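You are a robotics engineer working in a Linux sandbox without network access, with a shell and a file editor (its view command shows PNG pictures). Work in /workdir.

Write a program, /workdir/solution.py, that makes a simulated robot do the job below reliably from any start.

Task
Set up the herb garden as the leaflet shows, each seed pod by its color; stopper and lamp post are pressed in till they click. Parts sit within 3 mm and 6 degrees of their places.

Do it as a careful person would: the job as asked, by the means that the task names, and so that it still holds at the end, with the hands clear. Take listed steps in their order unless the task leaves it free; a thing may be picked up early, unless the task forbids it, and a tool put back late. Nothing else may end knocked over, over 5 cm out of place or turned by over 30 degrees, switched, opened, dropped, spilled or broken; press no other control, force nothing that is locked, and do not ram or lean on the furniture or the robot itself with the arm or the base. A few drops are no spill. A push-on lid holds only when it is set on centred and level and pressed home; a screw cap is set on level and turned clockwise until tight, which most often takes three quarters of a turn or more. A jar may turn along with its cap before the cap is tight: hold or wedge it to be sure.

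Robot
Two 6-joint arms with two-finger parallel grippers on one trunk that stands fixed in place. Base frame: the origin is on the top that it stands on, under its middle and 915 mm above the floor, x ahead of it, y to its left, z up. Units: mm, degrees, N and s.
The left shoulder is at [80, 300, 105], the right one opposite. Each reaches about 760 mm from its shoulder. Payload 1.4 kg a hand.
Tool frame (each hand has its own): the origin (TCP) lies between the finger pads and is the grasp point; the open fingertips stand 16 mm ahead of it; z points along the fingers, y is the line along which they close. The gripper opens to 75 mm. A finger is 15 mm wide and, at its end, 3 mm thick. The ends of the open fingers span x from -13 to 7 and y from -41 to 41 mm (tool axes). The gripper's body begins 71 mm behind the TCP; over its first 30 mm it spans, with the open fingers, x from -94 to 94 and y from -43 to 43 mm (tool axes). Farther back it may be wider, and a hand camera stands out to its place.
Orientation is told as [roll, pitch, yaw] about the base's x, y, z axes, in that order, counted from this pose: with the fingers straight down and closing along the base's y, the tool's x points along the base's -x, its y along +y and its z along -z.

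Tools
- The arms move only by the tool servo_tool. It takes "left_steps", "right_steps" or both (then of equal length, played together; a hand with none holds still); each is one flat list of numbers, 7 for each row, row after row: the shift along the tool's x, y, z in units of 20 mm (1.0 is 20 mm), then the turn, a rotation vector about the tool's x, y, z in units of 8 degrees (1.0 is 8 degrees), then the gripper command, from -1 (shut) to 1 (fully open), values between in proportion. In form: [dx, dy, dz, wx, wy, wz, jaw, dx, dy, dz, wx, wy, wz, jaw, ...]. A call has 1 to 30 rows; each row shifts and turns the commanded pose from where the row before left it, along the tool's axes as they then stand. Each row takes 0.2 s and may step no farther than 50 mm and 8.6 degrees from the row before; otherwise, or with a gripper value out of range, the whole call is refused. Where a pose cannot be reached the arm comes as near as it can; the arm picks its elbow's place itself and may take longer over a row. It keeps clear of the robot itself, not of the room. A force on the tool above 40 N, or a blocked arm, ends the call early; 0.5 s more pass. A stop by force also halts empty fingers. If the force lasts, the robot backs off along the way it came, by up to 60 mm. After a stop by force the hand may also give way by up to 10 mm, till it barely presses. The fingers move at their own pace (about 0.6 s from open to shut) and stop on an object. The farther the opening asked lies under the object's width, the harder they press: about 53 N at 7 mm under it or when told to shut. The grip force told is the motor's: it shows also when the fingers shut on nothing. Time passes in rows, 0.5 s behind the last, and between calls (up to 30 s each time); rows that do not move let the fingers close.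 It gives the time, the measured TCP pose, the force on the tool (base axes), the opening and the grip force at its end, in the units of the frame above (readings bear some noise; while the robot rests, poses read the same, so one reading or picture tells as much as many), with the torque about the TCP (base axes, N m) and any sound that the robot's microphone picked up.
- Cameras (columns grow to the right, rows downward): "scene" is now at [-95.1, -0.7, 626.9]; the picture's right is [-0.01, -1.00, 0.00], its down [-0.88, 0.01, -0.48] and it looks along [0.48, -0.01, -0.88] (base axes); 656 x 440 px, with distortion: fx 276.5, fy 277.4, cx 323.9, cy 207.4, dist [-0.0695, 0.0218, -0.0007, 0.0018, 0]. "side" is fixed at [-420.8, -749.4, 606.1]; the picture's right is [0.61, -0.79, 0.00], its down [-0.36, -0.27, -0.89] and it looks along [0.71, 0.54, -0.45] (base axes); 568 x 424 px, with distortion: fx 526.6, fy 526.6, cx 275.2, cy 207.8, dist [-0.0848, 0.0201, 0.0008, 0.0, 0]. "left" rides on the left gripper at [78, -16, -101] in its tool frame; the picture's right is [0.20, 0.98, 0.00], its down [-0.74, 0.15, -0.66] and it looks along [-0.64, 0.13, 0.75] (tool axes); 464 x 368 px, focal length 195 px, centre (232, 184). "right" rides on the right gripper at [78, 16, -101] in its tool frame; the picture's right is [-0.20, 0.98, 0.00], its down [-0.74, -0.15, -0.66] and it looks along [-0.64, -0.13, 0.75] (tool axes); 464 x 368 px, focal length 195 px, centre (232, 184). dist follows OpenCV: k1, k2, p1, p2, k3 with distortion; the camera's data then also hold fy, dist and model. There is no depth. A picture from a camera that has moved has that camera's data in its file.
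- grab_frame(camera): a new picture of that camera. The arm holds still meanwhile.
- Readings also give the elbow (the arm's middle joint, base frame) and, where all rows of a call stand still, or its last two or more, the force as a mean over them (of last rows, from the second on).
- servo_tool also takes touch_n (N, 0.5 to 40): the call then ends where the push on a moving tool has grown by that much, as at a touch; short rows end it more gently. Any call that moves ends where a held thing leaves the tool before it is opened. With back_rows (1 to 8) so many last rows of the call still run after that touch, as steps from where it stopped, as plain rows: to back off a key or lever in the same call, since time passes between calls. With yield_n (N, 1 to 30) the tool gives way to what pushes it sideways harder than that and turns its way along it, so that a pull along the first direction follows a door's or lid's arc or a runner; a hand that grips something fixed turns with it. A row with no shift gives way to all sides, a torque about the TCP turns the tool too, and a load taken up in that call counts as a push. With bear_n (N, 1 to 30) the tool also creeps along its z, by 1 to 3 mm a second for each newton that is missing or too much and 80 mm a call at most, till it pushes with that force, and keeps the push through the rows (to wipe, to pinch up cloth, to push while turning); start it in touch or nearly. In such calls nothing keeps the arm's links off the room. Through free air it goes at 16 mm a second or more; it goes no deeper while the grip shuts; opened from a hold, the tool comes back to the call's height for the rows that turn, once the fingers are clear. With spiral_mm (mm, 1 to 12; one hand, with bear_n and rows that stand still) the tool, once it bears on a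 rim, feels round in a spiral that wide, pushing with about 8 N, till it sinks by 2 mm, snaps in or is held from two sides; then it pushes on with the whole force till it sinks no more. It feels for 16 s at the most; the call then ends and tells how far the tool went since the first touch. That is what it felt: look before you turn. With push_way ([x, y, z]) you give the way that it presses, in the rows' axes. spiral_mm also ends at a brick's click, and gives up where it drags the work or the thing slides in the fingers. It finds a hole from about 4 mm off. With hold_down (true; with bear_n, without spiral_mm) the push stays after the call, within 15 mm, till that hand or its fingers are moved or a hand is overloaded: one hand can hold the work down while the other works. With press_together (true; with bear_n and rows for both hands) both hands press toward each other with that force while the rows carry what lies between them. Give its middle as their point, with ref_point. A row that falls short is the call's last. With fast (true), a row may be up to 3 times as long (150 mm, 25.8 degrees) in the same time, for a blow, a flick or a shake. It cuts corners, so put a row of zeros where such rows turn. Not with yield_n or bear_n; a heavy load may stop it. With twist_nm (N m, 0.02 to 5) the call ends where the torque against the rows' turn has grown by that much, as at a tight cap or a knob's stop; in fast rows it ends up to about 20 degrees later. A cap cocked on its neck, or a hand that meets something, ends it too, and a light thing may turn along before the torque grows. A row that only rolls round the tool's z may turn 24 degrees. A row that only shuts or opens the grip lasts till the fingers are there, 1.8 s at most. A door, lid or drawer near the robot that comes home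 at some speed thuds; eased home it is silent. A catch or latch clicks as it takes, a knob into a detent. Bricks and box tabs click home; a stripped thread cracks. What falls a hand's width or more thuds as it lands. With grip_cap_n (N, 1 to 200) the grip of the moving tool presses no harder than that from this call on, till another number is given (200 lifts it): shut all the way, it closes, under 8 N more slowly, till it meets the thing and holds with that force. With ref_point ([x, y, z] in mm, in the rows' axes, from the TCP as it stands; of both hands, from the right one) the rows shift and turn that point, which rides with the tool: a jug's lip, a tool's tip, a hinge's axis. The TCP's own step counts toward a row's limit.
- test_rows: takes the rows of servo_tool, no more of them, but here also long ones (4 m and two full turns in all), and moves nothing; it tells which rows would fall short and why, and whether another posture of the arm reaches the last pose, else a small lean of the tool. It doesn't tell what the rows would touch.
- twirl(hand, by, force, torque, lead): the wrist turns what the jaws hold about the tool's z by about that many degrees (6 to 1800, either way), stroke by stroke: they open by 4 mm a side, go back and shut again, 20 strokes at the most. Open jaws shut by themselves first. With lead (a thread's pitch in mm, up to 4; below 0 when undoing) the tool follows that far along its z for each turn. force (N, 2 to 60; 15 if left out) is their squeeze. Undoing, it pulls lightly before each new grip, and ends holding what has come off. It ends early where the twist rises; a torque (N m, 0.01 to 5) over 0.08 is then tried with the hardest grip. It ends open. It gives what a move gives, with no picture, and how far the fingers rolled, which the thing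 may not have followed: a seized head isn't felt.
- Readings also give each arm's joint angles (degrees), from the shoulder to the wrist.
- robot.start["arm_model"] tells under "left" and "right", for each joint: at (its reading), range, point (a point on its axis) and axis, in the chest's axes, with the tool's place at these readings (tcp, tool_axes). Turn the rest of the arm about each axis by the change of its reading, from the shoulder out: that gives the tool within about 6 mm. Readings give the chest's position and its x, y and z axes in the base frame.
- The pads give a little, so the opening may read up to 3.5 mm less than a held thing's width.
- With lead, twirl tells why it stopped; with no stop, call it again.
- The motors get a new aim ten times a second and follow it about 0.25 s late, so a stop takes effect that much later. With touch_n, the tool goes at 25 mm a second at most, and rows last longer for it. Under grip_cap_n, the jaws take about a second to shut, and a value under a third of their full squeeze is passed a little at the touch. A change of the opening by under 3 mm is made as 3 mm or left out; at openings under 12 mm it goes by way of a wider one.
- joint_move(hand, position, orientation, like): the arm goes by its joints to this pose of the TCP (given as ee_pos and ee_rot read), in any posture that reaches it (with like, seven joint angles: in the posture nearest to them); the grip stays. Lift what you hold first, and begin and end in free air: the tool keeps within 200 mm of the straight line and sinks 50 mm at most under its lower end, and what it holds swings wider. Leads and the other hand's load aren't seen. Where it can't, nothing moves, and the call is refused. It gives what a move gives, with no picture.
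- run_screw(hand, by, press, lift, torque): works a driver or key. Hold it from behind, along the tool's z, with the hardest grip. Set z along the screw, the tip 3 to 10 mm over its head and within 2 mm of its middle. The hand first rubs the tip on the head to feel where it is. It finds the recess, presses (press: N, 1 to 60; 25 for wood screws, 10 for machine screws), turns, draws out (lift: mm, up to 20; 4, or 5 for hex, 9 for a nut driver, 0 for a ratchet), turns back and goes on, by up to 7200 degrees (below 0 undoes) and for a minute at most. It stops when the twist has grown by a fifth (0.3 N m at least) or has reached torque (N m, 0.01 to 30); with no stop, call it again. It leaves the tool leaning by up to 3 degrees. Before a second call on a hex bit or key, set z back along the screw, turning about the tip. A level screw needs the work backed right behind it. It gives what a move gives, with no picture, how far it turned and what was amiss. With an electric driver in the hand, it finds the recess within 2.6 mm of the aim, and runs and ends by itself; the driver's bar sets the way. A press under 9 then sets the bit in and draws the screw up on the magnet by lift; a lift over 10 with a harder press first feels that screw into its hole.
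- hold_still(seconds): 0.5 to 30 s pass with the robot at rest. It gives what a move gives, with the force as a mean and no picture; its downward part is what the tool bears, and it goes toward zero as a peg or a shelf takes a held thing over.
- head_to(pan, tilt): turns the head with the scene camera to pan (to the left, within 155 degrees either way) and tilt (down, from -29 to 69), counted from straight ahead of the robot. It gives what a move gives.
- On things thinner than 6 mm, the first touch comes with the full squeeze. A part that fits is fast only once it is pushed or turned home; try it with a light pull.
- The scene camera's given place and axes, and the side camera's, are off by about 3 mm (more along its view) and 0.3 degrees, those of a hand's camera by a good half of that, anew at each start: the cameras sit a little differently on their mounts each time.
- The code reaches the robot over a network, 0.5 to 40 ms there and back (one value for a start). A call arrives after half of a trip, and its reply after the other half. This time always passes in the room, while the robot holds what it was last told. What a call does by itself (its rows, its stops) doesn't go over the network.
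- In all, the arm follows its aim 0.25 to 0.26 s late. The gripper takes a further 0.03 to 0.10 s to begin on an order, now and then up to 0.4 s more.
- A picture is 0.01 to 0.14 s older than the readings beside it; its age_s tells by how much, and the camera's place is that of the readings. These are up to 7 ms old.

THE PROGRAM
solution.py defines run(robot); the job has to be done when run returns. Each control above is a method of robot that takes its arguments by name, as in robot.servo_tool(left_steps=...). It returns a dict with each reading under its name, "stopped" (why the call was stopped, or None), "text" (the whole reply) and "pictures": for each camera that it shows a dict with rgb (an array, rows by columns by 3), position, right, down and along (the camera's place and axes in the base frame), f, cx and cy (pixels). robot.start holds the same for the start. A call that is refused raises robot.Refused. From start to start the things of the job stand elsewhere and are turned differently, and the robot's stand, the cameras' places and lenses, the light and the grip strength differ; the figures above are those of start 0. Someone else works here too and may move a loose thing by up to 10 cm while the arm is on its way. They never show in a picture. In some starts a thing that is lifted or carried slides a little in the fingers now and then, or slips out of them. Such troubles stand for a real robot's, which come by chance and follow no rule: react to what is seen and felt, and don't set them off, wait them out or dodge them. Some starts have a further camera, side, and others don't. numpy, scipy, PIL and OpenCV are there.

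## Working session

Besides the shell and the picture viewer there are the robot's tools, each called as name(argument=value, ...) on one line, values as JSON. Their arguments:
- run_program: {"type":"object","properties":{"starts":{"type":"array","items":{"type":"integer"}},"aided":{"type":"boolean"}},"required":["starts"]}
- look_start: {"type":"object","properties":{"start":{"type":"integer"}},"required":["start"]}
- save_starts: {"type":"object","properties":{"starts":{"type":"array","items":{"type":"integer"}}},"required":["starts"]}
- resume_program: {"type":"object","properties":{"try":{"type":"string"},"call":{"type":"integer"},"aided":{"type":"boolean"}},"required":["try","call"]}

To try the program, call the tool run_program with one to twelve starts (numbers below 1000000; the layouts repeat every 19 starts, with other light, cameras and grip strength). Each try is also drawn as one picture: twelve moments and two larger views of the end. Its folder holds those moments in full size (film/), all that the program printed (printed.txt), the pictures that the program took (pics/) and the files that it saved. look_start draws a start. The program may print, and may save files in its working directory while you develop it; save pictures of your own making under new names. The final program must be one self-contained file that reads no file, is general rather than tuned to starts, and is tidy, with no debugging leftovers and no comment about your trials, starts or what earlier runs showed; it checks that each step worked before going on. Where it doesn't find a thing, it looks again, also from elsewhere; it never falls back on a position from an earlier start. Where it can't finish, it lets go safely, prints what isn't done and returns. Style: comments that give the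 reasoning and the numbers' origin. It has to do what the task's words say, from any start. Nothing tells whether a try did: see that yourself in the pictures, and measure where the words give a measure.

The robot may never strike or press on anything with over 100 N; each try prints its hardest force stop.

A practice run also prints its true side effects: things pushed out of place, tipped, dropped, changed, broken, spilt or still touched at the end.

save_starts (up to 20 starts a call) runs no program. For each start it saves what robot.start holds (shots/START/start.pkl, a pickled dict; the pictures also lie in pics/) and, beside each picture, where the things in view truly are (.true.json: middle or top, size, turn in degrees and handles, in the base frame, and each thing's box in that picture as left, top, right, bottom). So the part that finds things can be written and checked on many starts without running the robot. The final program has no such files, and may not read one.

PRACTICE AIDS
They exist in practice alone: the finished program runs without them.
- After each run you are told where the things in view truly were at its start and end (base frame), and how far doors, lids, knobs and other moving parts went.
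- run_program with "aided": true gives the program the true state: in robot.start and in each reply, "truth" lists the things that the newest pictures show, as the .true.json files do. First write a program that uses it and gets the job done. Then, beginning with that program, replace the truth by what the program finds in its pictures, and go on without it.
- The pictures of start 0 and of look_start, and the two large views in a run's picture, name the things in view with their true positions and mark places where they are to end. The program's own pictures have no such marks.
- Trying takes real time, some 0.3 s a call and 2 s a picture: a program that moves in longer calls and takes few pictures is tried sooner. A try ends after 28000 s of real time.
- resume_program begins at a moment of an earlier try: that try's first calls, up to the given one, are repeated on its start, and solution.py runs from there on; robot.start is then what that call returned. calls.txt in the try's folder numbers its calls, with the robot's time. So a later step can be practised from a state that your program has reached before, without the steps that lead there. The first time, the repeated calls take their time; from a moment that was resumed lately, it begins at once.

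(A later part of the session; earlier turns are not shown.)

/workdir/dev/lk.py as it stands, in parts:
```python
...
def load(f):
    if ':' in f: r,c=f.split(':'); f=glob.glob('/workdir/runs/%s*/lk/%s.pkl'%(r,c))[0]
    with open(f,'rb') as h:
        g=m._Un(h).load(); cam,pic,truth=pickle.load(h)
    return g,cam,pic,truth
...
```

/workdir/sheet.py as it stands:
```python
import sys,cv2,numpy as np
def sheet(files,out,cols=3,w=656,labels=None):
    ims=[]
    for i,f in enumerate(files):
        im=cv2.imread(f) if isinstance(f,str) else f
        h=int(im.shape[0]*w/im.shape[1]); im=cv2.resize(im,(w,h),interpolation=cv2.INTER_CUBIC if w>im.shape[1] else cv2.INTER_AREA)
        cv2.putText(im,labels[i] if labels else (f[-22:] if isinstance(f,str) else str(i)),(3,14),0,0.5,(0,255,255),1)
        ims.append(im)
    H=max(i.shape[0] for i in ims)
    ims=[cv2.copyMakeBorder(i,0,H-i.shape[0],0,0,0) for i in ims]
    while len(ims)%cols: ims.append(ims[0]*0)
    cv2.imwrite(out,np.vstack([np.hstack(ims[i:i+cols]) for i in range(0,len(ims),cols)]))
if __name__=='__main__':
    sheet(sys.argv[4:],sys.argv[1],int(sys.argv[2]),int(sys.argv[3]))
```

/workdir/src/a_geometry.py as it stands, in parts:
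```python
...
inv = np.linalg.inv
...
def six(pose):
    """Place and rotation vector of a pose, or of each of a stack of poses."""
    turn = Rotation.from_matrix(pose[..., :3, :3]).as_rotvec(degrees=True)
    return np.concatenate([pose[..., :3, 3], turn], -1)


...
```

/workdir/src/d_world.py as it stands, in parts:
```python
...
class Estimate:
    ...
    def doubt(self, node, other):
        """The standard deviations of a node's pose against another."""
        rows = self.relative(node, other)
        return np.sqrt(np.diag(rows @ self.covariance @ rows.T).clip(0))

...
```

```bash
cd /workdir; cat src/e_arm.py src/f_gardener.py; cat dev/hook.py dev/expB.py dev/o.sh dev/crop.py build.py
```

```text
# ---------------------------------------------------------------------- arms

class Trouble(Exception):
    """Something did not work out."""


class Arm:
    """One arm's kinematics and motions, in terms of the angles that it reads.

    Each joint is a spring that drags its link against dry friction, so a link stays
    put while its command is within a band round it. The figures were measured by
    pressing on the counter and by watching small steps with the hand's camera.
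    """

    JOINTS = [0, 1, 3, 4, 5, 6]  # the third of the seven told joints does not exist
    STIFFNESS = np.radians([80, 80, 80, 10, 10, 10])  # N m a degree
    BACKLASH = np.array([.15, 0, 0, 0, .1, .1])  # gravity takes it out of the three others

    def __init__(self, robot, side):
        self.robot, self.side = robot, side
        model = robot.start['arm_model'][side]
        chest = from_axes(robot.start['chest position'], robot.start['chest axes'])
        self.zero = np.array(model['at'])[self.JOINTS]
        self.limits = np.array(model['range'])[self.JOINTS].T
        self.axes = unit(np.array(model['axis'])[self.JOINTS]) @ chest[:3, :3].T
        self.pivots = at(chest, np.array(model['point'])[self.JOINTS])
        self.tool = chest @ from_axes(model['tcp'], model['tool_axes'])
        self.twists = np.zeros((6, 4, 4))
        for twist, axis, pivot in zip(self.twists, self.axes, self.pivots):
            twist[:3] = np.c_[skew(axis), np.cross(pivot, axis)]
        self.joints, self.clicked = self.zero, False
        self.holding = 0  # the width of what the fingers hold
        self.take(robot.start)
        self.aim = self.read  # the commanded pose, which the rows step on from
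        self.jaw, self.push = 1., np.zeros(6)
        # The friction bands' middles and half widths are kept up to date as it moves.
        self.middle, self.band = np.zeros(6), np.array([.45, .9, .8, .7, .8, .55])

    def take(self, reply):
        """Notes the readings of a reply."""
        turn = Rotation.from_euler('xyz', reply[self.side + '_ee_rot'], degrees=True)
        self.settle(frame(reply[self.side + '_ee_pos'], turn.as_rotvec(degrees=True)) @ HAND_DOWN)
        self.width = reply[self.side + '_width']
        self.clicked |= 'snap' in reply['text'] or 'click' in reply['text']
        self.force = np.array(reply.get(self.side + '_mean force', reply[self.side + '_contact_force']))

    def settle(self, read):
        """Notes the read pose. The motors' angles follow from it finer than they are told."""
        motors = self.solve(read, spare=None)[0]
        self.joints = np.clip(self.joints, motors - self.BACKLASH, motors + self.BACKLASH)
        self.read, self.pose = read, self.forward(self.joints)[0]

    def forward(self, joints):
        """Tool poses, Jacobians and pivots for one set or a stack of joint angles."""
        angle = np.radians(joints - self.zero)[..., None, None]
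        turns = np.eye(4) + np.sin(angle) * self.twists + (1 - np.cos(angle)) * (self.twists @ self.twists)
        links = np.stack(list(itertools.accumulate(np.moveaxis(turns, -3, 0), np.matmul)), -3)
        pose = links[..., 5, :, :] @ self.tool
        axes = (links[..., :3, :3] @ self.axes[..., None])[..., 0]
        pivots = (links[..., :3, :3] @ self.pivots[..., None])[..., 0] + links[..., :3, 3]
        shifts = np.radians(np.cross(axes, pose[..., None, :3, 3] - pivots))
        return pose, np.swapaxes(np.concatenate([shifts, axes], -1), -1, -2), pivots

    def solve(self, poses, spare=2.5):
        """Joint angles for one pose or a stack, and by how much they miss (mm + degrees).

        Each joint keeps spare degrees from its limit, where the place is kept and the
        orientation gives way. Without spare, the posture next to the present one is meant.
        """
        goals = poses.reshape(-1, 4, 4)
        joints = np.tile(self.joints, (len(goals), 1))
        if spare is not None:
            # Start from the elbow-up posture that is turned toward the goal.
            wrists = at(goals, at(inv(self.tool), self.pivots[5])) - self.pivots[0]
            bearing = np.degrees(np.arctan2(wrists[:, 1], wrists[:, 0]))
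            heading = np.degrees(np.arctan2(-goals[:, 0, 1], goals[:, 1, 1]))
            joints[:] = [0, 15, 70, 55, 90, 0]
            joints[:, 0] = bearing * self.axes[0, 2]
            joints[:, 5] = np.clip(wrap(bearing - heading), -100, 100) * (self.axes[5] @ self.tool[:3, 2])
        low, high = (-360, 360) if spare is None else self.limits + [[spare], [-spare]]
        weight = np.array([1, 1, 1, .5, .5, .5])
        for _ in range(40):
            pose, jacobian, _ = self.forward(joints)
            error = six(goals @ inv(pose))
            error[:, :3] = goals[:, :3, 3] - pose[:, :3, 3]
            step = np.zeros_like(joints)
            for _ in range(2):
                free = ~((joints <= low) & (step < 0) | (joints >= high) & (step > 0))
                rows = jacobian * weight[:, None] * free[:, None]
                normal = rows.swapaxes(1, 2) @ rows + 1e-3 * np.eye(6)
                step = np.linalg.solve(normal, rows.swapaxes(1, 2) @ (error * weight)[..., None])[..., 0]
            joints = np.clip(joints + step * 15 / np.maximum(abs(step).max(1), 15)[:, None], low, high)
            if abs(step).max() < .003:
                break
        miss = length(error[:, :3]) + length(error[:, 3:])
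        return joints.reshape(poses.shape[:-2] + (6,)), miss.reshape(poses.shape[:-2])

    def sweep(self, start, end):
        """Joint angles from one posture to another, easing in and out."""
        way = self.forward(np.linspace(start, end, 9))[0]
        steps = six(inv(way[:-1]) @ way[1:])
        count = int(max(length(steps[:, :3]).sum() / 25, length(steps[:, 3:]).sum() / 4.5)) + 2
        share = (1 - np.cos(np.linspace(0, np.pi, count + 1)[1:, None])) / 2
        return start + share * (end - start)

    def follow(self, path, push=None):
        """Moves through joint angles, leading each joint by its friction.

        A joint that is not to move is commanded to the middle of its band, where the
        command's jitter cannot shift it. With push, the springs are wound up as well.
        """
        way, anchor, orders = np.zeros(6), self.joints, []
        for joints in path:
            moved = abs(joints - anchor) > .1
            way, anchor = np.where(moved, np.sign(joints - anchor), way), np.where(moved, joints, anchor)
            orders.append(joints + self.middle + way * self.band)
        if push is not None:
            orders = orders + np.linspace(self.push, push + np.zeros(6), len(path) + 1)[1:]
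        self.push = np.zeros(6) + (0 if push is None else push)
        driven = abs(path[-1] - [self.joints, *path][-4:][0]) > .4
        self.joints = path[-1] - way  # so that the links end trailing their motors
        arrived = self.command(self.forward(np.array(orders))[0])
        if push is None and arrived:
            short = np.clip(path[-1] - self.joints, -.6, .6) * driven
            self.middle = np.clip(self.middle + .3 * short, -1.5, 1.5)
            self.band = np.clip(self.band + .2 * way * short, .2, 2)
        return arrived

    def wind_up(self, point, force):
        """How far the commands must lead the joints for a force at a point of the tool."""
        pose, jacobian, _ = self.forward(self.joints)
        wrench = np.r_[np.degrees(force), np.cross(pose[:3, :3] @ point, force)] / 1000
        return jacobian.T @ wrench / self.STIFFNESS

    def command(self, poses, **options):
        """Sends the commanded pose through these poses. Returns whether nothing stopped it."""
        rows, aim = [], self.aim
        for pose in [*poses, poses[-1], poses[-1]]:  # two still rows let the arm come to rest
            # A row may step 50 mm and 8.6 degrees at most.
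            way = six(inv(aim) @ pose)
            for left in range(int(max(length(way[:3]) / 48, length(way[3:]) / 8.3)) + 1, 0, -1):
                step = np.round(six(inv(aim) @ pose) / left, 6)
                aim = aim @ nudge(step)
                rows.append([*step[:3] / 20, *step[3:] / 8, self.jaw])
        for first in range(0, len(rows), 30):
            steps = np.ravel(rows[first:first + 30]).tolist()
            reply = self.robot.servo_tool(**{self.side + '_steps': steps}, **options)
            self.take(reply)
            self.aim, stopped = aim, reply['stopped'] or 'out of reach' in reply['text']
            if stopped:
                self.sync()
                break
        if self.holding and self.width < self.holding - 5:
            self.holding = 0
            raise Trouble('it slipped out of the fingers')
        return not stopped

    def sync(self):
        """Sets the commanded pose to the read one, where it is not known."""
        self.aim = self.read
        turn = Rotation.from_matrix((self.aim @ HAND_DOWN)[:3, :3]).as_euler('xyz', degrees=True)
        try:
            self.take(self.robot.joint_move(hand=self.side, position=self.aim[:3, 3].tolist(), orientation=turn.tolist()))
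        except self.robot.Refused as refusal:
            print('The', self.side, 'arm goes on from where it is:', refusal)

    def grip(self, opening, **options):
        """Moves the fingers toward an opening in mm, with the arm relaxed."""
        relaxed = self.forward(self.joints + self.middle)[0]
        self.push = np.zeros(6)
        self.command([relaxed])
        self.set_jaw(opening)
        self.holding = 0
        self.command([relaxed], **options)

    def set_jaw(self, opening):
        """The opening that the fingers take up during the next motion."""
        self.jaw = float(np.clip(opening / 37.5 - 1, -1, 1))


# ------------------------------------------------------- seeing and moving

BACK = 440  # the leaflet and other things that are not modelled stand behind this x


def edge_points(corners, spacing=9):
    """Points along the edges of a convex hull."""
    pairs = {tuple(sorted(pair)) for face in ConvexHull(corners).simplices for pair in itertools.combinations(face, 2)}
    return np.vstack([np.linspace(corners[a], corners[b], int(length(corners[a] - corners[b]) / spacing) + 2)
                      for a, b in sorted(pairs)])


class Gardener:
    """The robot's eyes and hands, in terms of where things truly are."""

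    def __init__(self, robot):
        self.robot = robot
        self.arms = {side: Arm(robot, side) for side in SIGN}
        self.world = World(robot.start, self.arms)
        self.done = []

    def look(self, camera):
        """Takes a picture and learns from it."""
        view = self.world.open(camera, self.robot.grab_frame(camera=camera)['pictures'][camera])
        self.world.observe(view)
        return view

    def face(self, point):
        """Turns the head toward a point."""
        way = point - self.world.cameras['scene'].place * UP
        self.robot.head_to(pan=float(np.clip(np.degrees(np.arctan2(way[1], way[0] + 150)), -60, 60)), tilt=52)

    def spot(self, view, thing, centre, reach):
        """Searches a view for a thing that stands loose. Returns whether it is found."""
        world, thing.located = self.world, False
        pose, score = world.search(view, thing, np.array(centre, float), reach)
        note('   spot', thing.name, '%.2f' % score, six(pose) if pose is not None else None)
        if score > CLEAR:
            if thing.round:  # its turn does not show, but it is laid out square to its tray
                pose = flat(*pose[:3, 3], yaw_of(world['board' if pose[1, 3] < 0 else 'mat'].pose))
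            world.put(thing, None, pose, spreads(4, .3, .1, 0 if thing.round else 4))
            thing.located = world.align(view, [thing])
        return thing.located

    def survey(self):
        """Finds what can be seen from above, with the arms out of the way."""
        world = self.world
        for side, arm in self.arms.items():
            arm.sync()
            self.park(side)
        for side, tray in (('left', world['mat']), ('right', world['board'])):
            self.robot.head_to(pan=24 * SIGN[side], tilt=52)
            view = self.look('scene')
            if not world['tank'].located:
                self.spot(view, world['tank'], (300, 0, 0), 300)
            self.spot(view, tray, (300, 380 * SIGN[side], 0), 300)
            names = [step.part for step in STEPS if step.side == side]
            for thing in sorted(world.things, key=lambda thing: -thing.radius):
                if thing.name in STANDS and thing.name in names:
                    world.put(thing, tray, flat(*STANDS[thing.name], TRAY_TOP), spreads(.5, .3, .5, 0 if thing.round else 1))
                elif thing.name in names:
                    self.spot(view, thing, tray.place, 220)
        self.robot.head_to(pan=0, tilt=52)

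    def sightings(self, side, thing, near):
        """Looks for a thing from one place after another, pausing whenever it seems found."""
        if self.spot(self.look(side), thing, near, 130):
            yield
        self.park(side)
        self.face(near)
        if self.spot(self.look('scene'), thing, near, 250):
            yield
        for shift in ((0, 0, 0), (0, 90, 0), (0, -90, 0), (-90, 0, 0), (90, 0, 0)):
            self.watch(side, near * (1, 1, 0) + shift, 250, 60)
            if self.spot(self.look(side), thing, near, 250):
                yield
        raise Trouble('the %s cannot be found' % thing.name)

    def hand(self, side):
        self.world.follow_arms()
        return self.world.hands[side].pose

    def held(self, side):
        return [thing for thing in self.world.known if thing.parent is self.world.hands[side]]

    def body(self, side, opening):
        """Points all over a hand and what it holds, in the tool frame."""
        points = [edge_points(hull) for hull in hand_hulls(opening, side)]
        for thing in self.held(side):
            points += [at(thing.local, block.rim[::2] + height * UP) for block in thing.blocks
                       for height in np.linspace(block.bottom, block.top, 2 + int((block.top - block.bottom) / 30))]
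        return np.vstack(points)

    def clearance(self, poses, points, apart=(), hulls=()):
        """How far points that ride on each of these poses stay from things and convex hulls."""
        points = at(poses, points)
        room = points[..., 2].min(-1) - TRAY_TOP
        for thing in self.world.known:
            if thing not in apart and thing.parent not in self.world.hands.values():
                local = at(inv(thing.pose), points)
                for block in thing.blocks:
                    if block.solid:
                        room = np.minimum(room, block.distance(local).min(-1))
        for hull in hulls:
            planes = ConvexHull(hull).equations
            room = np.minimum(room, (points @ planes[:, :3].T + planes[:, 3]).max(-1).min(-1) - 15)
        return room

    def line(self, side, start, end, step):
        """Joint angles that take a hand along a straight line, without its start."""
        way = six(inv(start) @ end)
        count = int(max(length(way[:3]) / step, length(way[3:]) / min(step, 4))) + 1
        return self.world.joints_for(side, np.array([start @ nudge(way * (i + 1) / count) for i in range(count)]))[0]

    def glide(self, side, goals, step, push=None):
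        """Moves a hand straight through some poses, by so many mm a row."""
        poses = [self.hand(side), *goals]
        self.arms[side].follow(np.vstack([self.line(side, a, b, step) for a, b in zip(poses, poses[1:])]), push)
        note('   glide', six(inv(goals[-1]) @ self.hand(side)), self.arms[side].force)

    def travel(self, side, goal):
        """Takes a hand up, across and down to a pose, as low as is safe."""
        arm, start = self.arms[side], self.hand(side)
        points, hulls, plans = self.body(side, arm.width)[::2], self.world.robot_hulls(OTHER[side]), []
        for height in (0, 120, 150, 180, 220, 260, 300, 340, 380):
            up = self.line(side, start, raised(start, max(height - start[2, 3], 0)), 15)
            above = raised(goal, max(height - goal[2, 3], 0))
            across = arm.sweep(up[-1], self.world.joints_for(side, above)[0])
            room = self.clearance(self.world.hand_at(side, across), points, hulls=hulls).min()
            plans.append((min(room, 18), -height, np.vstack([up, across, self.line(side, above, goal, 12)])))
            if room > 18:
                break
        room, height, path = max(plans, key=lambda plan: plan[:2])
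        arrived = arm.follow(path)
        note('   travel', side, goal[:3, 3], 'room %.0f at %.0f' % (room, -height), six(inv(goal) @ self.hand(side)))
        if not arrived:
            raise Trouble('the arm was stopped on its way')

    def strain(self, side, poses):
        """A cost for poses that an arm reaches badly: out of reach, or near a joint's limit."""
        joints, miss = self.world.joints_for(side, poses)
        spare = np.minimum(*(abs(joints - limit) for limit in self.arms[side].limits)).min(-1)
        return miss * 5 + (8 - spare).clip(0) + (joints[..., 5] / 50) ** 2

    def watch(self, side, point, distance, dip, hulls=()):
        """Brings a hand to where its camera sees a point from about this far, looking down by dip."""
        draw = functools.partial(self.world.random.uniform, size=400)
        out = point - self.arms[side].pivots[0]
        headings = np.degrees(np.arctan2(out[1], out[0])) + draw(-15, 50) * -SIGN[side]
        # The fingers hide what lies over 25 degrees from the tool's z, except to their sides.
        aside = draw(-.5, .5)
        sights = unit(np.c_[-draw(.1, .45) - 2 * (abs(aside) - .3).clip(0) * draw(0, 2), aside, 1 + 0 * aside])
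        ranges = distance * draw(1, 2)
        targets = self.world.mounts[side][:3, 3] + sights * ranges[:, None]
        poses = np.array([hand_pose(point, heading, lean) @ frame(-target)
                          for heading, lean, target in zip(headings, draw(10, 55), targets)])
        points = self.body(side, self.arms[side].width)[::3]
        room = self.clearance(poses, points, hulls=[*hulls, *self.world.robot_hulls(OTHER[side])])
        costs = self.strain(side, poses) + (30 - room).clip(0) + (at(poses, points)[..., 0].max(1) - BACK).clip(0) + ranges / 20
        costs += abs(np.degrees(np.arcsin((at(poses, self.world.mounts[side][:3, 3]) - point)[:, 2] / ranges)) - dip) / 3
        note('   watch cost %.1f room %.0f range %.0f' % (costs.min(), room[costs.argmin()], ranges[costs.argmin()]))
        self.travel(side, poses[costs.argmin()])

    def around(self, side, bearing, radius):
        """A pose high over everything, at a bearing outward from an arm's shoulder."""
        turn = flat(*self.arms[side].pivots[0, :2], yaw=bearing * SIGN[side])
        return turn @ hand_pose((radius, 0, 300), 0, 40)

    def bearing(self, side):
        out = self.hand(side)[:3, 3] - self.arms[side].pivots[0]
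        return np.degrees(np.arctan2(out[1], out[0])) * SIGN[side]

    def park(self, side):
        """Swings an arm out to its side, where it hides nothing from the head's camera."""
        arm = self.arms[side]
        if self.bearing(side) < 95:
            self.travel(side, self.around(side, max(self.bearing(side), 0), 300))
        stops = [arm.joints, *arm.solve(np.array([self.around(side, 105, 300), self.around(side, 105, 430)]))[0]]
        arm.follow(np.vstack([arm.sweep(a, b) for a, b in zip(stops, stops[1:])]))


# ---- development hook (not part of the final program)
import pickle as _pickle, time as _time, os as _os, traceback as _tb
np.set_printoptions(precision=1, suppress=True, linewidth=170)
_out = None
def note(*a):
    print(*a, file=_out, flush=True)
class _Pk(_pickle.Pickler):
    def persistent_id(s, o):
        if o is REC: return 'robot'
        if isinstance(o, type) and o.__name__ in globals() and globals()[o.__name__] is o and o.__module__ == Gardener.__module__: return 'c:' + o.__name__
        if isinstance(o, Node) and 0: return None
        if type(o) is list and len(o) and type(o[0]) is Block: return 's:' + next(k for k, v in SHAPES.items() if v is o)
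    def reducer_override(s, o):
        if type(o).__module__ == Gardener.__module__ and type(o).__name__ in ('Gardener', 'Arm', 'World', 'Node', 'Joints', 'Thing'):
            return object.__new__, (type(o),), o.__dict__
        return NotImplemented
class _Un(_pickle.Unpickler):
    def persistent_load(s, p): return REC if p == 'robot' else globals()[p[2:]] if p[0] == 'c' else SHAPES[p[2:]]
def checkpoint(g, tag=None):
    n = BASE + REC.n
    try:
        with open('state_%d.pkl' % n, 'wb') as f: _Pk(f).dump(g)
    except Exception as e: note('no checkpoint', e)
    note('## call', n, 't %.0f' % (_time.time() - T0))
    if STOP is not None and len(g.done) >= STOP: raise SystemExit
class _Rec:
    def __init__(s, robot):
        s.r = robot; s.start = robot.start; s.Refused = robot.Refused; s.n = 0; s.truth = None
        s.f = open('log.pkl', 'wb'); s.dump('start', {}, robot.start)
    def dump(s, name, k, r):
        r = dict(r)
        if r.get('pictures'):
            r['pictures'] = {c: {**p, 'rgb': cv2.imencode('.png', p['rgb'])[1]} for c, p in r['pictures'].items()}
        _pickle.dump((name, k, r), s.f); s.f.flush()
    def __getattr__(s, name):
        def call(**k):
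            s.n += 1
            r = getattr(s.r, name)(**k); s.dump(name, k, r); s.last = r
            if name == 'grab_frame': s.truth = r.get('truth'); s.tn = s.n
            extra = [l for l in r['text'].split('\n') if not l.startswith(('t:', 'left_', 'right_', 'chest', 'head pan', 'left joints', 'right joints')) and l]
            if extra and name != 'grab_frame': note('      text:', ' | '.join(extra)[:400])
            return r
        return call
_look = Gardener.look
def _seen(g, camera, *a, **k):
    n = BASE + REC.n + 1; _os.makedirs('lk', exist_ok=True)
    with open('lk/%d.pkl' % n, 'wb') as f: _Pk(f).dump(g)
    v = _look(g, camera, *a, **k)
    with open('lk/%d.pkl' % n, 'ab') as f: _pickle.dump((camera, REC.last['pictures'][camera], REC.truth), f)
    note('   look %d %s' % (n, camera), ' '.join('%s %.2f' % (t.name.split()[0], s) for t, (s, w) in v.fits.items() if s < .25 and w > 25 or t.parent in g.world.hands.values()), '| all %.2f' % (sum(s * w for s, w in v.fits.values()) / max(1, sum(w for s, w in v.fits.values()))))
    im = cv2.resize(v.rgb[:, :, ::-1], None, fx=3, fy=3, interpolation=cv2.INTER_CUBIC)
    for t in g.world.known:
        for u in g.world.outline(v, t).pixels: cv2.circle(im, tuple(np.round(((u + .5) * 3 - .5) * 16).astype(int)), 14, (255, 0, 255), -1, cv2.LINE_AA, 4)
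    _os.makedirs('ov', exist_ok=True); cv2.imwrite('ov/%d.jpg' % n, im if camera == 'scene' else im[::-1, ::-1])
    return v
Gardener.look = _seen
_run = run
def run(robot):
    global _out, REC, T0, BASE
    _out = open('out.txt', 'w'); REC = _Rec(robot); T0 = _time.time(); c = _time.process_time(); BASE = 0
    try:
        if RESUME:
            BASE = int(RESUME.split('_')[-1][:-4]); g = _Un(open(RESUME, 'rb')).load()
            globals().get('FIX', id)(g)
            work(g)
        else: _run(REC)
    except SystemExit: pass
    except Exception: note(_tb.format_exc()); print(_tb.format_exc()[-400:])
    finally: print('calls', REC.n, 'real %.0f cpu %.0f' % (_time.time() - T0, _time.process_time() - c))

def _show(e, tag):
    extra = ''
    if REC.truth and REC.n == REC.tn:
        t = [x for x in REC.truth if e.part.name.split()[-1] in x['name']]
        t = min(t, key=lambda x: length(np.array(x['centre']) - e.part.place), default=None)
        if t: extra = 'TRUE %s z%d t%d y%d' % (t['centre'][:2], t['foot_top_z'][0], t['tilt'], t['yaw'] + 90)
    note('  ', tag, e.offset, e.arm.force, extra)
Errand.show = _show

_persist = persist
def persist(errand):
    try: _persist(errand)
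    except Exception:
        note('!! GAVE UP', _tb.format_exc()[-300:]); e = errand()
        if e.step.part in ('pump', 'deck', 'post'): raise SystemExit
        if e.step.part != 'tank': e.part.located = False; e.gardener.done.append(e.part)
#!/bin/bash
# o.sh RUN_startS [extra grep -v pattern]
grep -v "spot\|glide\|travel${2:+\\|$2}" /workdir/runs/$1/out.txt | sed 's/sd \[[^]]*\]//; s/  */ /g' | cut -c1-130
import sys,cv2,glob
sys.path[:0]=['/workdir']
from sheet import sheet
# crop.py RUN cols width x0,y0,x1,y1(in 0..1) calls...
import os
if os.path.exists('/workdir/v/a.png'): os.remove('/workdir/v/a.png')
d=glob.glob('/workdir/runs/'+sys.argv[1]+'*')[0];b=[float(v) for v in sys.argv[4].split(',')];ims=[];L=[]
for c in sys.argv[5:]:
    c=min((int(f[:-4]) for f in os.listdir(d+'/ov')),key=lambda n:abs(n-int(c)-.1));L.append(str(c));im=cv2.imread('%s/ov/%s.jpg'%(d,c));H,W=im.shape[:2];ims.append(im[int(b[1]*H):int(b[3]*H),int(b[0]*W):int(b[2]*W)])
sheet(ims,'/workdir/v/a.png',int(sys.argv[2]),int(sys.argv[3]),L)
#!/usr/bin/env python
# build.py [final] [stop=N] [resume=RUN:CALL]
import sys,glob,re
opt=dict(a.split('=') if '=' in a else (a,1) for a in sys.argv[1:])
s=''.join(open(f).read() for f in sorted(glob.glob('/workdir/src/[a-z]_*.py')))
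if 'final' in opt:
    s=''.join(l for l in s.splitlines(True) if not re.match(r'\s*(note|checkpoint|self\.show)\(',l))
else:
    res=None
    if 'resume' in opt:
        r,c=opt['resume'].split(':');res=glob.glob('/workdir/runs/%s*'%r)[0]+'/state_%s.pkl'%c
    s+=open('/workdir/dev/hook.py').read()+'STOP=%s\nRESUME=%r\n'%(opt.get('stop'),res)
    if 'exp' in opt: s+=open('/workdir/dev/%s.py'%opt['exp']).read()
open('/workdir/solution.py','w').write(s);compile(s,'solution.py','exec');print(len(s.splitlines()),'lines')
```

```bash
cd /workdir; for s in 3 8 12 13; do echo "=== $s"; grep -n "==\|!!\|width\|spot" runs/028_start$s/out.txt | sed 's/  */ /g' | cut -c1-110 | awk 'NR>12' | grep -B3 -A1 "!!" | head -60; done
```

```text
=== 3
227: spot tank 0.22 [ 442. -125.3 0. 0. 0. -1.7]
232: spot tank 0.25 [440.5 70.9 0. 0. 0. 8.7]
236: spot tank 0.20 [469.1 -83.5 0. 0. 0. 0.6]
237:!! TROUBLE the tank cannot be found
248: width 37.1
--
349: width 37.4
385:== yellow pod deck
396: width 0.0
397:!! TROUBLE the fingers missed it
408: width 0.0
409:!! TROUBLE the fingers missed it
420: width 0.3
421:!! TROUBLE the fingers missed it
423:!! GAVE UP Traceback (most recent call last):
432:== dome purple pod
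442: width 0.0
443:!! TROUBLE the fingers missed it
454: width 0.0
455:!! TROUBLE the fingers missed it
466: width 0.0
467:!! TROUBLE the fingers missed it
469:!! GAVE UP Traceback (most recent call last):
478:== dome blue pod
488: width 0.0
489:!! TROUBLE the fingers missed it
500: width 0.0
501:!! TROUBLE the fingers missed it
512: width 0.0
513:!! TROUBLE the fingers missed it
515:!! GAVE UP Traceback (most recent call last):
524:== dome green pod
534: width 0.0
535:!! TROUBLE the fingers missed it
546: width 0.0
547:!! TROUBLE the fingers missed it
558: width 0.0
559:!! TROUBLE the fingers missed it
561:!! GAVE UP Traceback (most recent call last):
570:== dome red pod
580: width 0.0
581:!! TROUBLE the fingers missed it
592: width 0.0
593:!! TROUBLE the fingers missed it
604: width 0.0
605:!! TROUBLE the fingers missed it
607:!! GAVE UP Traceback (most recent call last):
616:== dome yellow pod
626: width 0.0
627:!! TROUBLE the fingers missed it
638: width 0.0
639:!! TROUBLE the fingers missed it
650: width 0.0
651:!! TROUBLE the fingers missed it
653:!! GAVE UP Traceback (most recent call last):
662:== post tank
669: width 23.4
716:== hood post
728: width 0.0
729:!! TROUBLE the fingers missed it
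=== 8
21: spot dome 0.94 [ 323.2 -540.1 9. 0. 0. 0. ]
23:== pump tank
31: width 39.6
37:!! TROUBLE it slipped out of the fingers
40: spot pump 0.68 [359.6 241.8 9. 0. 0. -14. ]
--
86: width 8.9
93: spot tank 0.38 [303. 40.5 0. 0. 0. 4. ]
108: width 0.0
109:!! TROUBLE the fingers missed it
125: width 0.0
126:!! TROUBLE the fingers missed it
142: width 0.0
143:!! TROUBLE the fingers missed it
145:!! GAVE UP Traceback (most recent call last):
=== 12
311: width 37.6
340:== yellow pod deck
353: width 0.0
354:!! TROUBLE the fingers missed it
369: width 0.0
370:!! TROUBLE the fingers missed it
385: width 0.0
386:!! TROUBLE the fingers missed it
388:!! GAVE UP Traceback (most recent call last):
397:== dome purple pod
--
548: spot tank 0.22 [205.1 166.9 0. 0. 0. 14.6]
552: spot tank 0.22 [392. 18.9 0. 0. 0. -3.4]
556: spot tank 0.28 [436.6 -39.4 0. 0. 0. -3.6]
557:!! TROUBLE the tank cannot be found
571: width 28.8
--
595: spot tank 0.33 [134.2 177. 0. 0. 0. 90.4]
599: spot tank 0.20 [382.1 147. 0. 0. 0. -7.4]
603: spot tank 0.15 [334.8 252.7 9. 0. 0. -9.5]
604:!! TROUBLE the tank cannot be found
617: width 28.8
--
640: spot tank 0.30 [167.2 213.1 0. 0. 0. -77.5]
644: spot tank 0.22 [403. 237.4 9. 0. 0. 43.3]
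648: spot tank 0.21 [244.6 217.1 0. 0. 0. 13.7]
649:!! TROUBLE the tank cannot be found
654:!! GAVE UP Traceback (most recent call last):
663:== post tank
670: width 23.2
739:!! TROUBLE it does not go in
752: width 23.2
=== 13
82: width 11.6
113:== dipstick deck
123: width 0.0
124:!! TROUBLE the fingers missed it
135: width 0.0
136:!! TROUBLE the fingers missed it
147: width 0.0
148:!! TROUBLE the fingers missed it
150:!! GAVE UP Traceback (most recent call last):
159:== stopper deck
--
531: width 29.3
573:== post tank
584: width 23.1
661:!! TROUBLE it does not go in
676: width 24.1
749:!! TROUBLE it does not go in
758: spot post 0.30 [491.5 506.9 0. 0. 0. -71.3]
--
773: spot post 0.32 [555.5 563.4 0. 0. 0. 6.9]
777: spot post 0.41 [507.8 459.4 0. 0. 0. -89.5]
781: spot post 0.21 [559.9 536.1 0. 0. 0. -63.5]
782:!! TROUBLE the post cannot be found
784:!! GAVE UP Traceback (most recent call last):
```

```bash
cd /workdir; sed -n '190,262p;385,412p' runs/028_start3/out.txt | sed 's/  */ /g' | cut -c1-150
```

```text
 look 135 left | all 0.63
 released [-0.1 0.9 -0.5 0.3 -0.7 0. ] [ 0.1 -0.1 -2.7] TRUE [337.0, 130.0] z64 t0 y-34
## call 135 t 403
== purple pod deck
 travel left [290. 300. 300.] room 18 at 0 [-1.8 0.7 -4.8 -0.3 -1.4 -0.1]
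 travel right [ 190. -525.2 300. ] room 18 at 0 [ 2.3 1.2 -1.4 -0.5 -0.1 -1. ]
 plan cost 1.0 lean 18 turn 14 spin 0
 travel right [ 238.5 -373.6 117.4] room 18 at 0 [ 0.1 0.3 0.6 0.1 -0.3 0.1]
 look 139 right | all 0.65
 glide [-0.6 -0.3 -0.4 0.2 -0.2 -0.4] [ 2.9 -0.5 2. ]
 look 141 right | all 0.65
 glide [ 0.5 -1.4 -0.6 0.1 0. 0.2] [0.3 1.3 2.2]
 width 37.1
 look 145 right | all 0.66
 in hand [-0.6 -0. 0.4 0. -0.2 -0.3]
 glide [ 0.9 0.5 1. -0.1 0.1 0.2] [ 0.1 0.3 -3.2]
 look 147 right purple 0.72 | all 0.67
 travel right [320.8 83.3 151. ] room 18 at 180 [ 2.3 -0.5 7.9 0.8 0.8 0.1]
 look 150 right tank 0.04 mat 0.00 deck 0.07 dipstick 0.03 stopper -0.12 purple 0.64 | all 0.13
 look 151 right tank 0.03 mat 0.00 deck 0.07 dipstick 0.01 stopper -0.11 purple 0.63 | all 0.13
 spot tank 0.23 [412.5 -52.4 0. 0. 0. -13.3]
 travel right [ 360. -300. 300.] room 18 at 150 [ 1.5 1.3 -0.6 -0.3 0.1 -0. ]
 look 156 scene | all 0.64
 spot tank 0.28 [465.9 -76. 0. 0. 0. -4.9]
 watch cost 14.7 room 33 range 280
 travel right [290.4 -7.4 160. ] room 18 at 0 [-0. 1. 3. -0.5 0.3 0. ]
 weigh hand -0.21 -> 0.39
 weigh purple pod 0.23 -> 0.34
 look 159 right purple 0.61 | all 0.63
 spot tank 0.20 [230.1 203.8 0. 0. 0. -84. ]
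 watch cost 13.6 room 36 range 265
 travel right [277.5 130.9 164.1] room 18 at 0 [-2.9 6.8 1. -0.5 -0.2 0.1]
 look 161 right purple 0.69 | all 0.58
 spot tank 0.29 [438.4 51.9 0. 0. 0. 5.6]
 watch cost 13.9 room 33 range 265
 travel right [280.1 -36.9 161.2] room 18 at 0 [-1.5 4.5 3.9 -0.7 0.5 0.4]
 look 163 right purple 0.66 | all 0.56
 spot tank 0.22 [ 442. -125.3 0. 0. 0. -1.7]
 watch cost 14.4 room 55 range 260
 travel right [181.2 -1.2 131.9] room 18 at 150 [-0.1 4.2 3.8 -0.7 -0. 0.1]
 weigh hand -0.08 -> 0.30
 look 165 right purple 0.68 | all 0.58
 spot tank 0.25 [440.5 70.9 0. 0. 0. 8.7]
 watch cost 15.2 room 49 range 300
 travel right [355.1 30.2 193.6] room 18 at 0 [-7. 8.4 0.2 -0.9 -0.8 0.2]
 look 167 right purple 0.68 | all 0.57
 spot tank 0.20 [469.1 -83.5 0. 0. 0. 0.6]
!! TROUBLE the tank cannot be found
 travel right [ 235.1 -376.5 98.2] room 18 at 0 [-2.1 2.9 0.4 -0.2 -0.3 -0.1]
 look 169 right purple 0.70 | all 0.61
 glide [ 1.5 -0.7 -0.5 -0.3 0.5 0.1] [0.7 1.6 5. ]
 glide [ 1.4 1.1 0.2 -0. 0.1 0. ] [ 1.5 1.4 -2.7]
 plan cost 1.1 lean 18 turn 14 spin 0
 travel right [ 236.7 -376.4 118. ] room 18 at 0 [ 1.7 -0.6 1.6 -0.2 0.7 0.3]
 look 175 right | all 0.64
 glide [-1.1 -1. -1.2 0.3 -0.3 -0.3] [ 1.4 -2.3 2.5]
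 look 177 right dipstick 0.25 | all 0.65
 glide [ 0.7 -1. 0.7 -0. 0.4 0.1] [-0.7 -0.3 2.2]
 width 37.1
 look 181 right dipstick 0.08 | all 0.63
 in hand [-0.8 -0.1 -0.5 -0.1 -0.1 -0.2]
 glide [ 0.8 0.3 0. -0. 0.1 0.1] [ 0.8 0.2 -3.2]
 look 183 right purple 0.72 | all 0.66
 travel right [321.5 82.9 149.6] room 18 at 180 [ 4.9 -1.5 6.1 0.9 1. -0.5]
 look 186 right purple 0.64 | all 0.59
 hover [-3. -7.2 53. -2.1 -0. -0. ] [5. 6.8 3.4] TRUE [324.0, 78.0] z91 t2 y14
 glide [ 1.8 0.8 6.3 0.2 0.6 -0.1] [4.6 8.2 3.5]
 look 188 right purple 0.61 | all 0.58
 seen [-0.6 1. 36.5 -0.5 0.4 0. ] [4.6 8.2 3.5] TRUE [325.0, 86.0] z75 t1 y14
 glide [0.5 0.2 2.8 0.1 0.1 0.1] [4.6 8.4 3. ]
 sunk [ 0.3 0.3 24.4 -0. 0.1 0. ] [4.6 8.4 3. ] 
 look 190 right purple 0.63 | all 0.59
 IN [ 0.7 0. 24. -0.3 0.2 0. ] [4.6 8.4 3. ] TRUE [326.0, 85.0] z62 t1 y14
== yellow pod deck
 plan cost 0.5 lean 18 turn 14 spin 0
 travel right [ 233.9 -315.1 117.7] room 18 at 0 [ 3.1 2.7 -4.7 0. 0.2 0.4]
 look 284 right | all 0.57
 glide [ 1.8 2.5 -2.8 0.1 -0.5 -0.2] [ 0.5 -1.2 1.5]
 look 286 right | all 0.54
 text: right hand out of reach, approached as far as the arm can: row 2 (row 2: the arm would meet the robot's body; short by 3.0 mm and 0.0 degrees)
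 glide [ -3.3 1.2 -18.1 0.3 -0.3 -0.4] [-0.4 0. 0.8]
 glide [ -3.1 -1.2 -12.1 0.2 0.1 0.2] [-0.2 0.4 2.4]
 glide [ -3.3 0.8 -12. 0. 0.2 -0.4] [-1. -0.7 1.3]
 glide [ -2.9 0.5 -13. 0.1 0.1 -0.2] [-0.3 1.2 2.1]
 width 0.0
!! TROUBLE the fingers missed it
 glide [ -3. 1.3 -13.7 -0.1 0.2 -0.1] [-2.4 0.1 -3.2]
 plan cost 0.5 lean 18 turn 14 spin 0
 travel right [ 233.9 -316. 117.7] room 18 at 0 [ -2.7 0.1 -12.1 0.2 -0.1 -0.4]
 look 298 right | all 0.59
 glide [-1.4 0.8 -9.7 -0.2 0.4 0.1] [-0.1 -0.7 2. ]
 look 300 right | all 0.55
 glide [ -2.2 0.3 -10.4 -0.1 0.3 -0.3] [-0.1 -0.5 2.1]
 glide [ -2.2 0.4 -10.5 -0.1 0.3 0.1] [ 0.1 -0.8 0.6]
 glide [ -1.5 0.7 -11.1 -0.1 0.3 0.1] [ 0.5 -0.8 1.4]
 glide [ -0.7 1.1 -11.4 -0.2 0.5 -0.1] [-0.7 0.7 1.1]
 width 0.0
!! TROUBLE the fingers missed it
 glide [ -4.8 0.4 -18.1 -0.1 0.2 0. ] [-1.9 1. -3.3]
 plan cost 0.5 lean 18 turn 14 spin 0
 travel right [ 233.9 -315.9 117.7] room 18 at 0 [ -3.9 0.1 -14.3 0.3 -0.7 -0.3]
```

```bash
cd /workdir; cat runs/028_start3/printed.txt | head -20; python dev/crop.py 028_start3 2 700 0,0,1,1 150 159 186 156; for s in 8 12 13; do grep -n "text:" runs/028_start$s/out.txt | grep -v snap | cut -c1-200 | head -5; grep "goes on" runs/028_start$s/printed.txt; done
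```

```text
Trouble with the purple pod: the tank cannot be found
Trouble with the yellow pod: the fingers missed it
Trouble with the yellow pod: the fingers missed it
Trouble with the yellow pod: the fingers missed it
Trouble with the dome: the fingers missed it
Trouble with the dome: the fingers missed it
Trouble with the dome: the fingers missed it
Trouble with the dome: the fingers missed it
Trouble with the dome: the fingers missed it
Trouble with the dome: the fingers missed it
Trouble with the dome: the fingers missed it
Trouble with the dome: the fingers missed it
Trouble with the dome: the fingers missed it
Trouble with the dome: the fingers missed it
Trouble with the dome: the fingers missed it
Trouble with the dome: the fingers missed it
Trouble with the dome: the fingers missed it
Trouble with the dome: the fingers missed it
Trouble with the dome: the fingers missed it
Trouble with the hood: the fingers missed it
36:      text: stopped in row 6 (left hand): the held thing left the tool; the commanded pose is now the measured one
100:      text: left hand out of reach, approached as far as the arm can: row 4 (row 4: the arm would meet the robot's body; short by 5.0 mm and 1.0 degrees)
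102:      text: left hand out of reach, approached as far as the arm can: row 1 (row 1: the arm would meet the robot's body; short by 4.0 mm and 0.0 degrees)
104:      text: left hand out of reach, approached as far as the arm can: row 1 (row 1: the arm would meet the robot's body; short by 5.0 mm and 0.0 degrees)
106:      text: left hand out of reach, approached as far as the arm can: row 1 (row 1: the arm would meet the robot's body; short by 5.0 mm and 0.0 degrees)
346:      text: right hand out of reach, approached as far as the arm can: row 2 (row 2: the arm would meet the robot's body; short by 5.0 mm and 1.0 degrees)
348:      text: right hand out of reach, approached as far as the arm can: row 3 (row 3: the arm would meet the robot's body; short by 5.0 mm and 1.0 degrees)
351:      text: right hand out of reach, approached as far as the arm can: row 5 (row 5: the arm would meet the robot's body; short by 3.0 mm and 0.0 degrees)
361:      text: right hand out of reach, approached as far as the arm can: row 4 (row 4: the arm would meet the robot's body; short by 3.0 mm and 0.0 degrees)
363:      text: right hand out of reach, approached as far as the arm can: row 2 (row 2: the arm would meet the robot's body; short by 4.0 mm and 1.0 degrees)
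```

View /workdir/v/a.png

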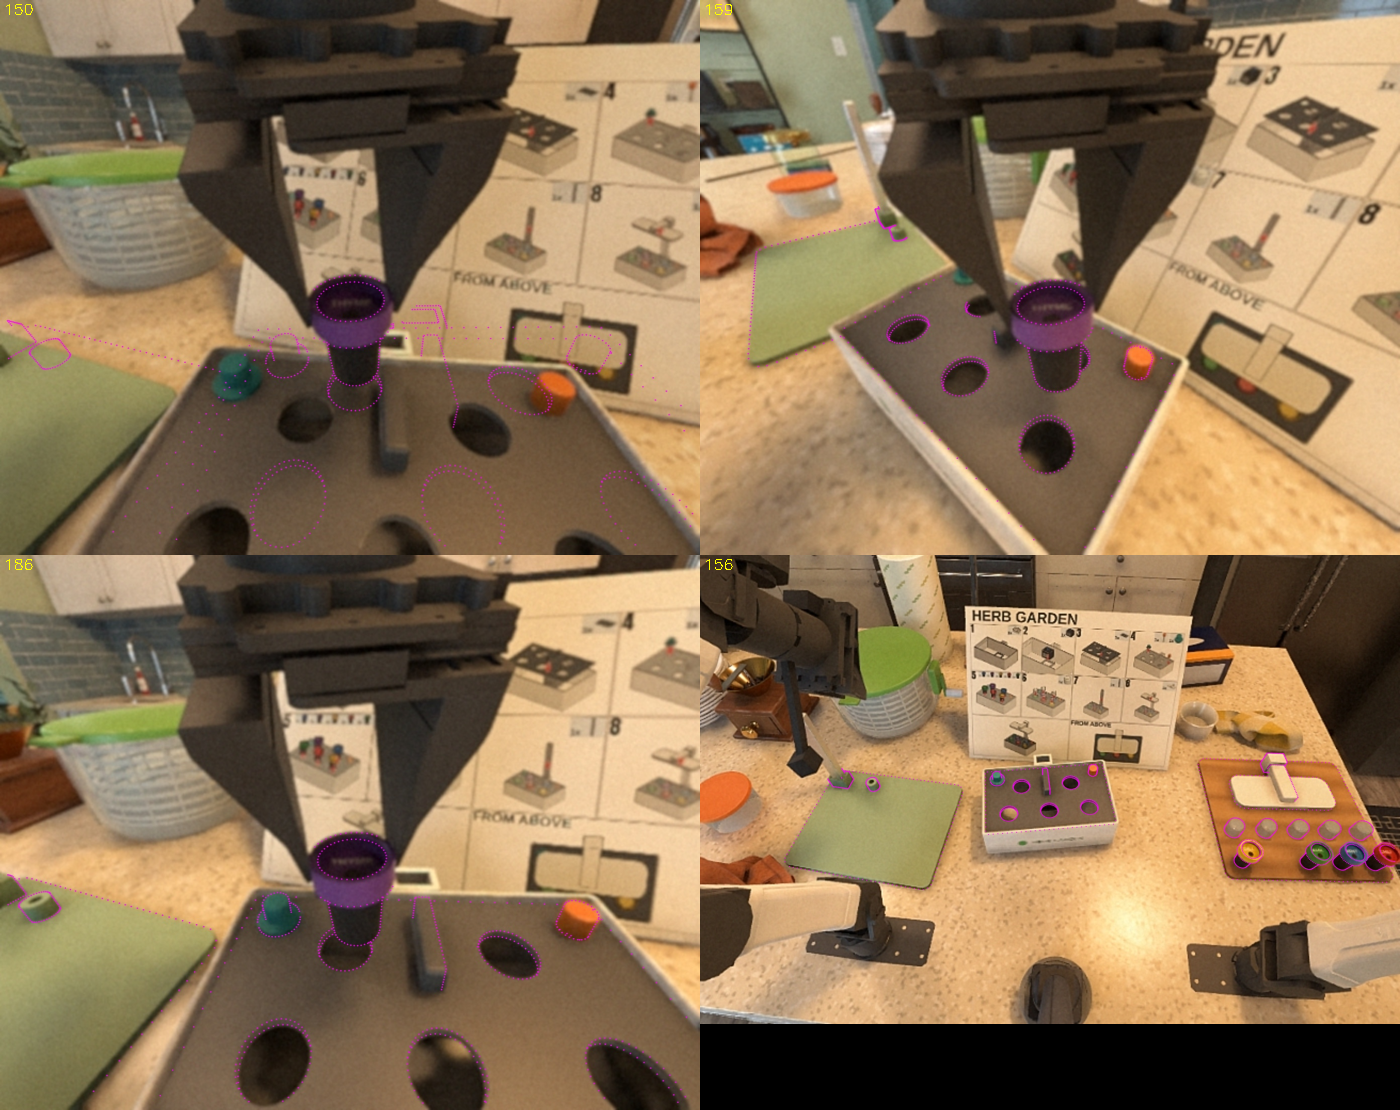

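```bash
cd /workdir; cat dev/lk.py; cat > dev/t20.py <<'E'
import sys; sys.path[:0]=['/workdir/dev']
from lk import *
import os
for run in sys.argv[1].split(','):
  for c in sys.argv[2:]:
    d='/workdir/runs/'+run
    c=min((int(f[:-4]) for f in os.listdir(d+'/lk')),key=lambda n:abs(n-int(c)-.1))
    r=load('%s:%d'%(run,c)); g=r[0]; w=g.world
    for s in ('right',):
        h=w.hands[s]
        print(run,c,s,'J',w.told[s].errors,'tw',S.six(h.parent.local),'sway',S.six(h.local),'cam',S.six(S.inv(w.mounts[s])@w.cameras[s].local))
        print('      doubt vs tank',w.doubt(h,w['tank']))
E
python dev/t20.py 028_start3 139 141 145 150 159 161 186 188 200 284 2>&1 | tail -30
```

```text
# loads today's sources and the dumped looks
import sys,glob,pickle,types,re,numpy as np,cv2
def module():
    src=''.join(open(f).read() for f in sorted(glob.glob('/workdir/src/[a-z]_*.py')))+open('/workdir/dev/hook.py').read()
    m=types.ModuleType('<run_path>'); sys.modules['<run_path>']=m; exec(compile(src,'src','exec'),m.__dict__); m.REC=None; m._out=sys.stdout
    return m
m=module()
def files(run): return sorted(glob.glob('/workdir/runs/%s*/lk/*.pkl'%run),key=lambda f:(f.split('/')[3],int(f.split('/')[-1][:-4])))
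def load(f):
    if ':' in f: r,c=f.split(':'); f=glob.glob('/workdir/runs/%s*/lk/%s.pkl'%(r,c))[0]
    with open(f,'rb') as h:
        g=m._Un(h).load(); cam,pic,truth=pickle.load(h)
    return g,cam,pic,truth
def overlay(g,v,k=3):
    im=cv2.resize(v.rgb[:,:,::-1],None,fx=k,fy=k,interpolation=cv2.INTER_CUBIC)
    for t in g.world.known:
        for u in g.world.outline(v,t).pixels: cv2.circle(im,tuple(np.round(((u+.5)*k-.5)*16).astype(int)),14,(255,0,255),-1,cv2.LINE_AA,4)
    return im if v.name=='scene' else im[::-1,::-1].copy()
Traceback (most recent call last):
  File "/workdir/dev/t20.py", line 11, in <module>
    print(run,c,s,'J',w.told[s].errors,'tw',S.six(h.parent.local),'sway',S.six(h.local),'cam',S.six(S.inv(w.mounts[s])@w.cameras[s].local))
                                            ^
NameError: name 'S' is not defined. Did you mean: 's'?
```

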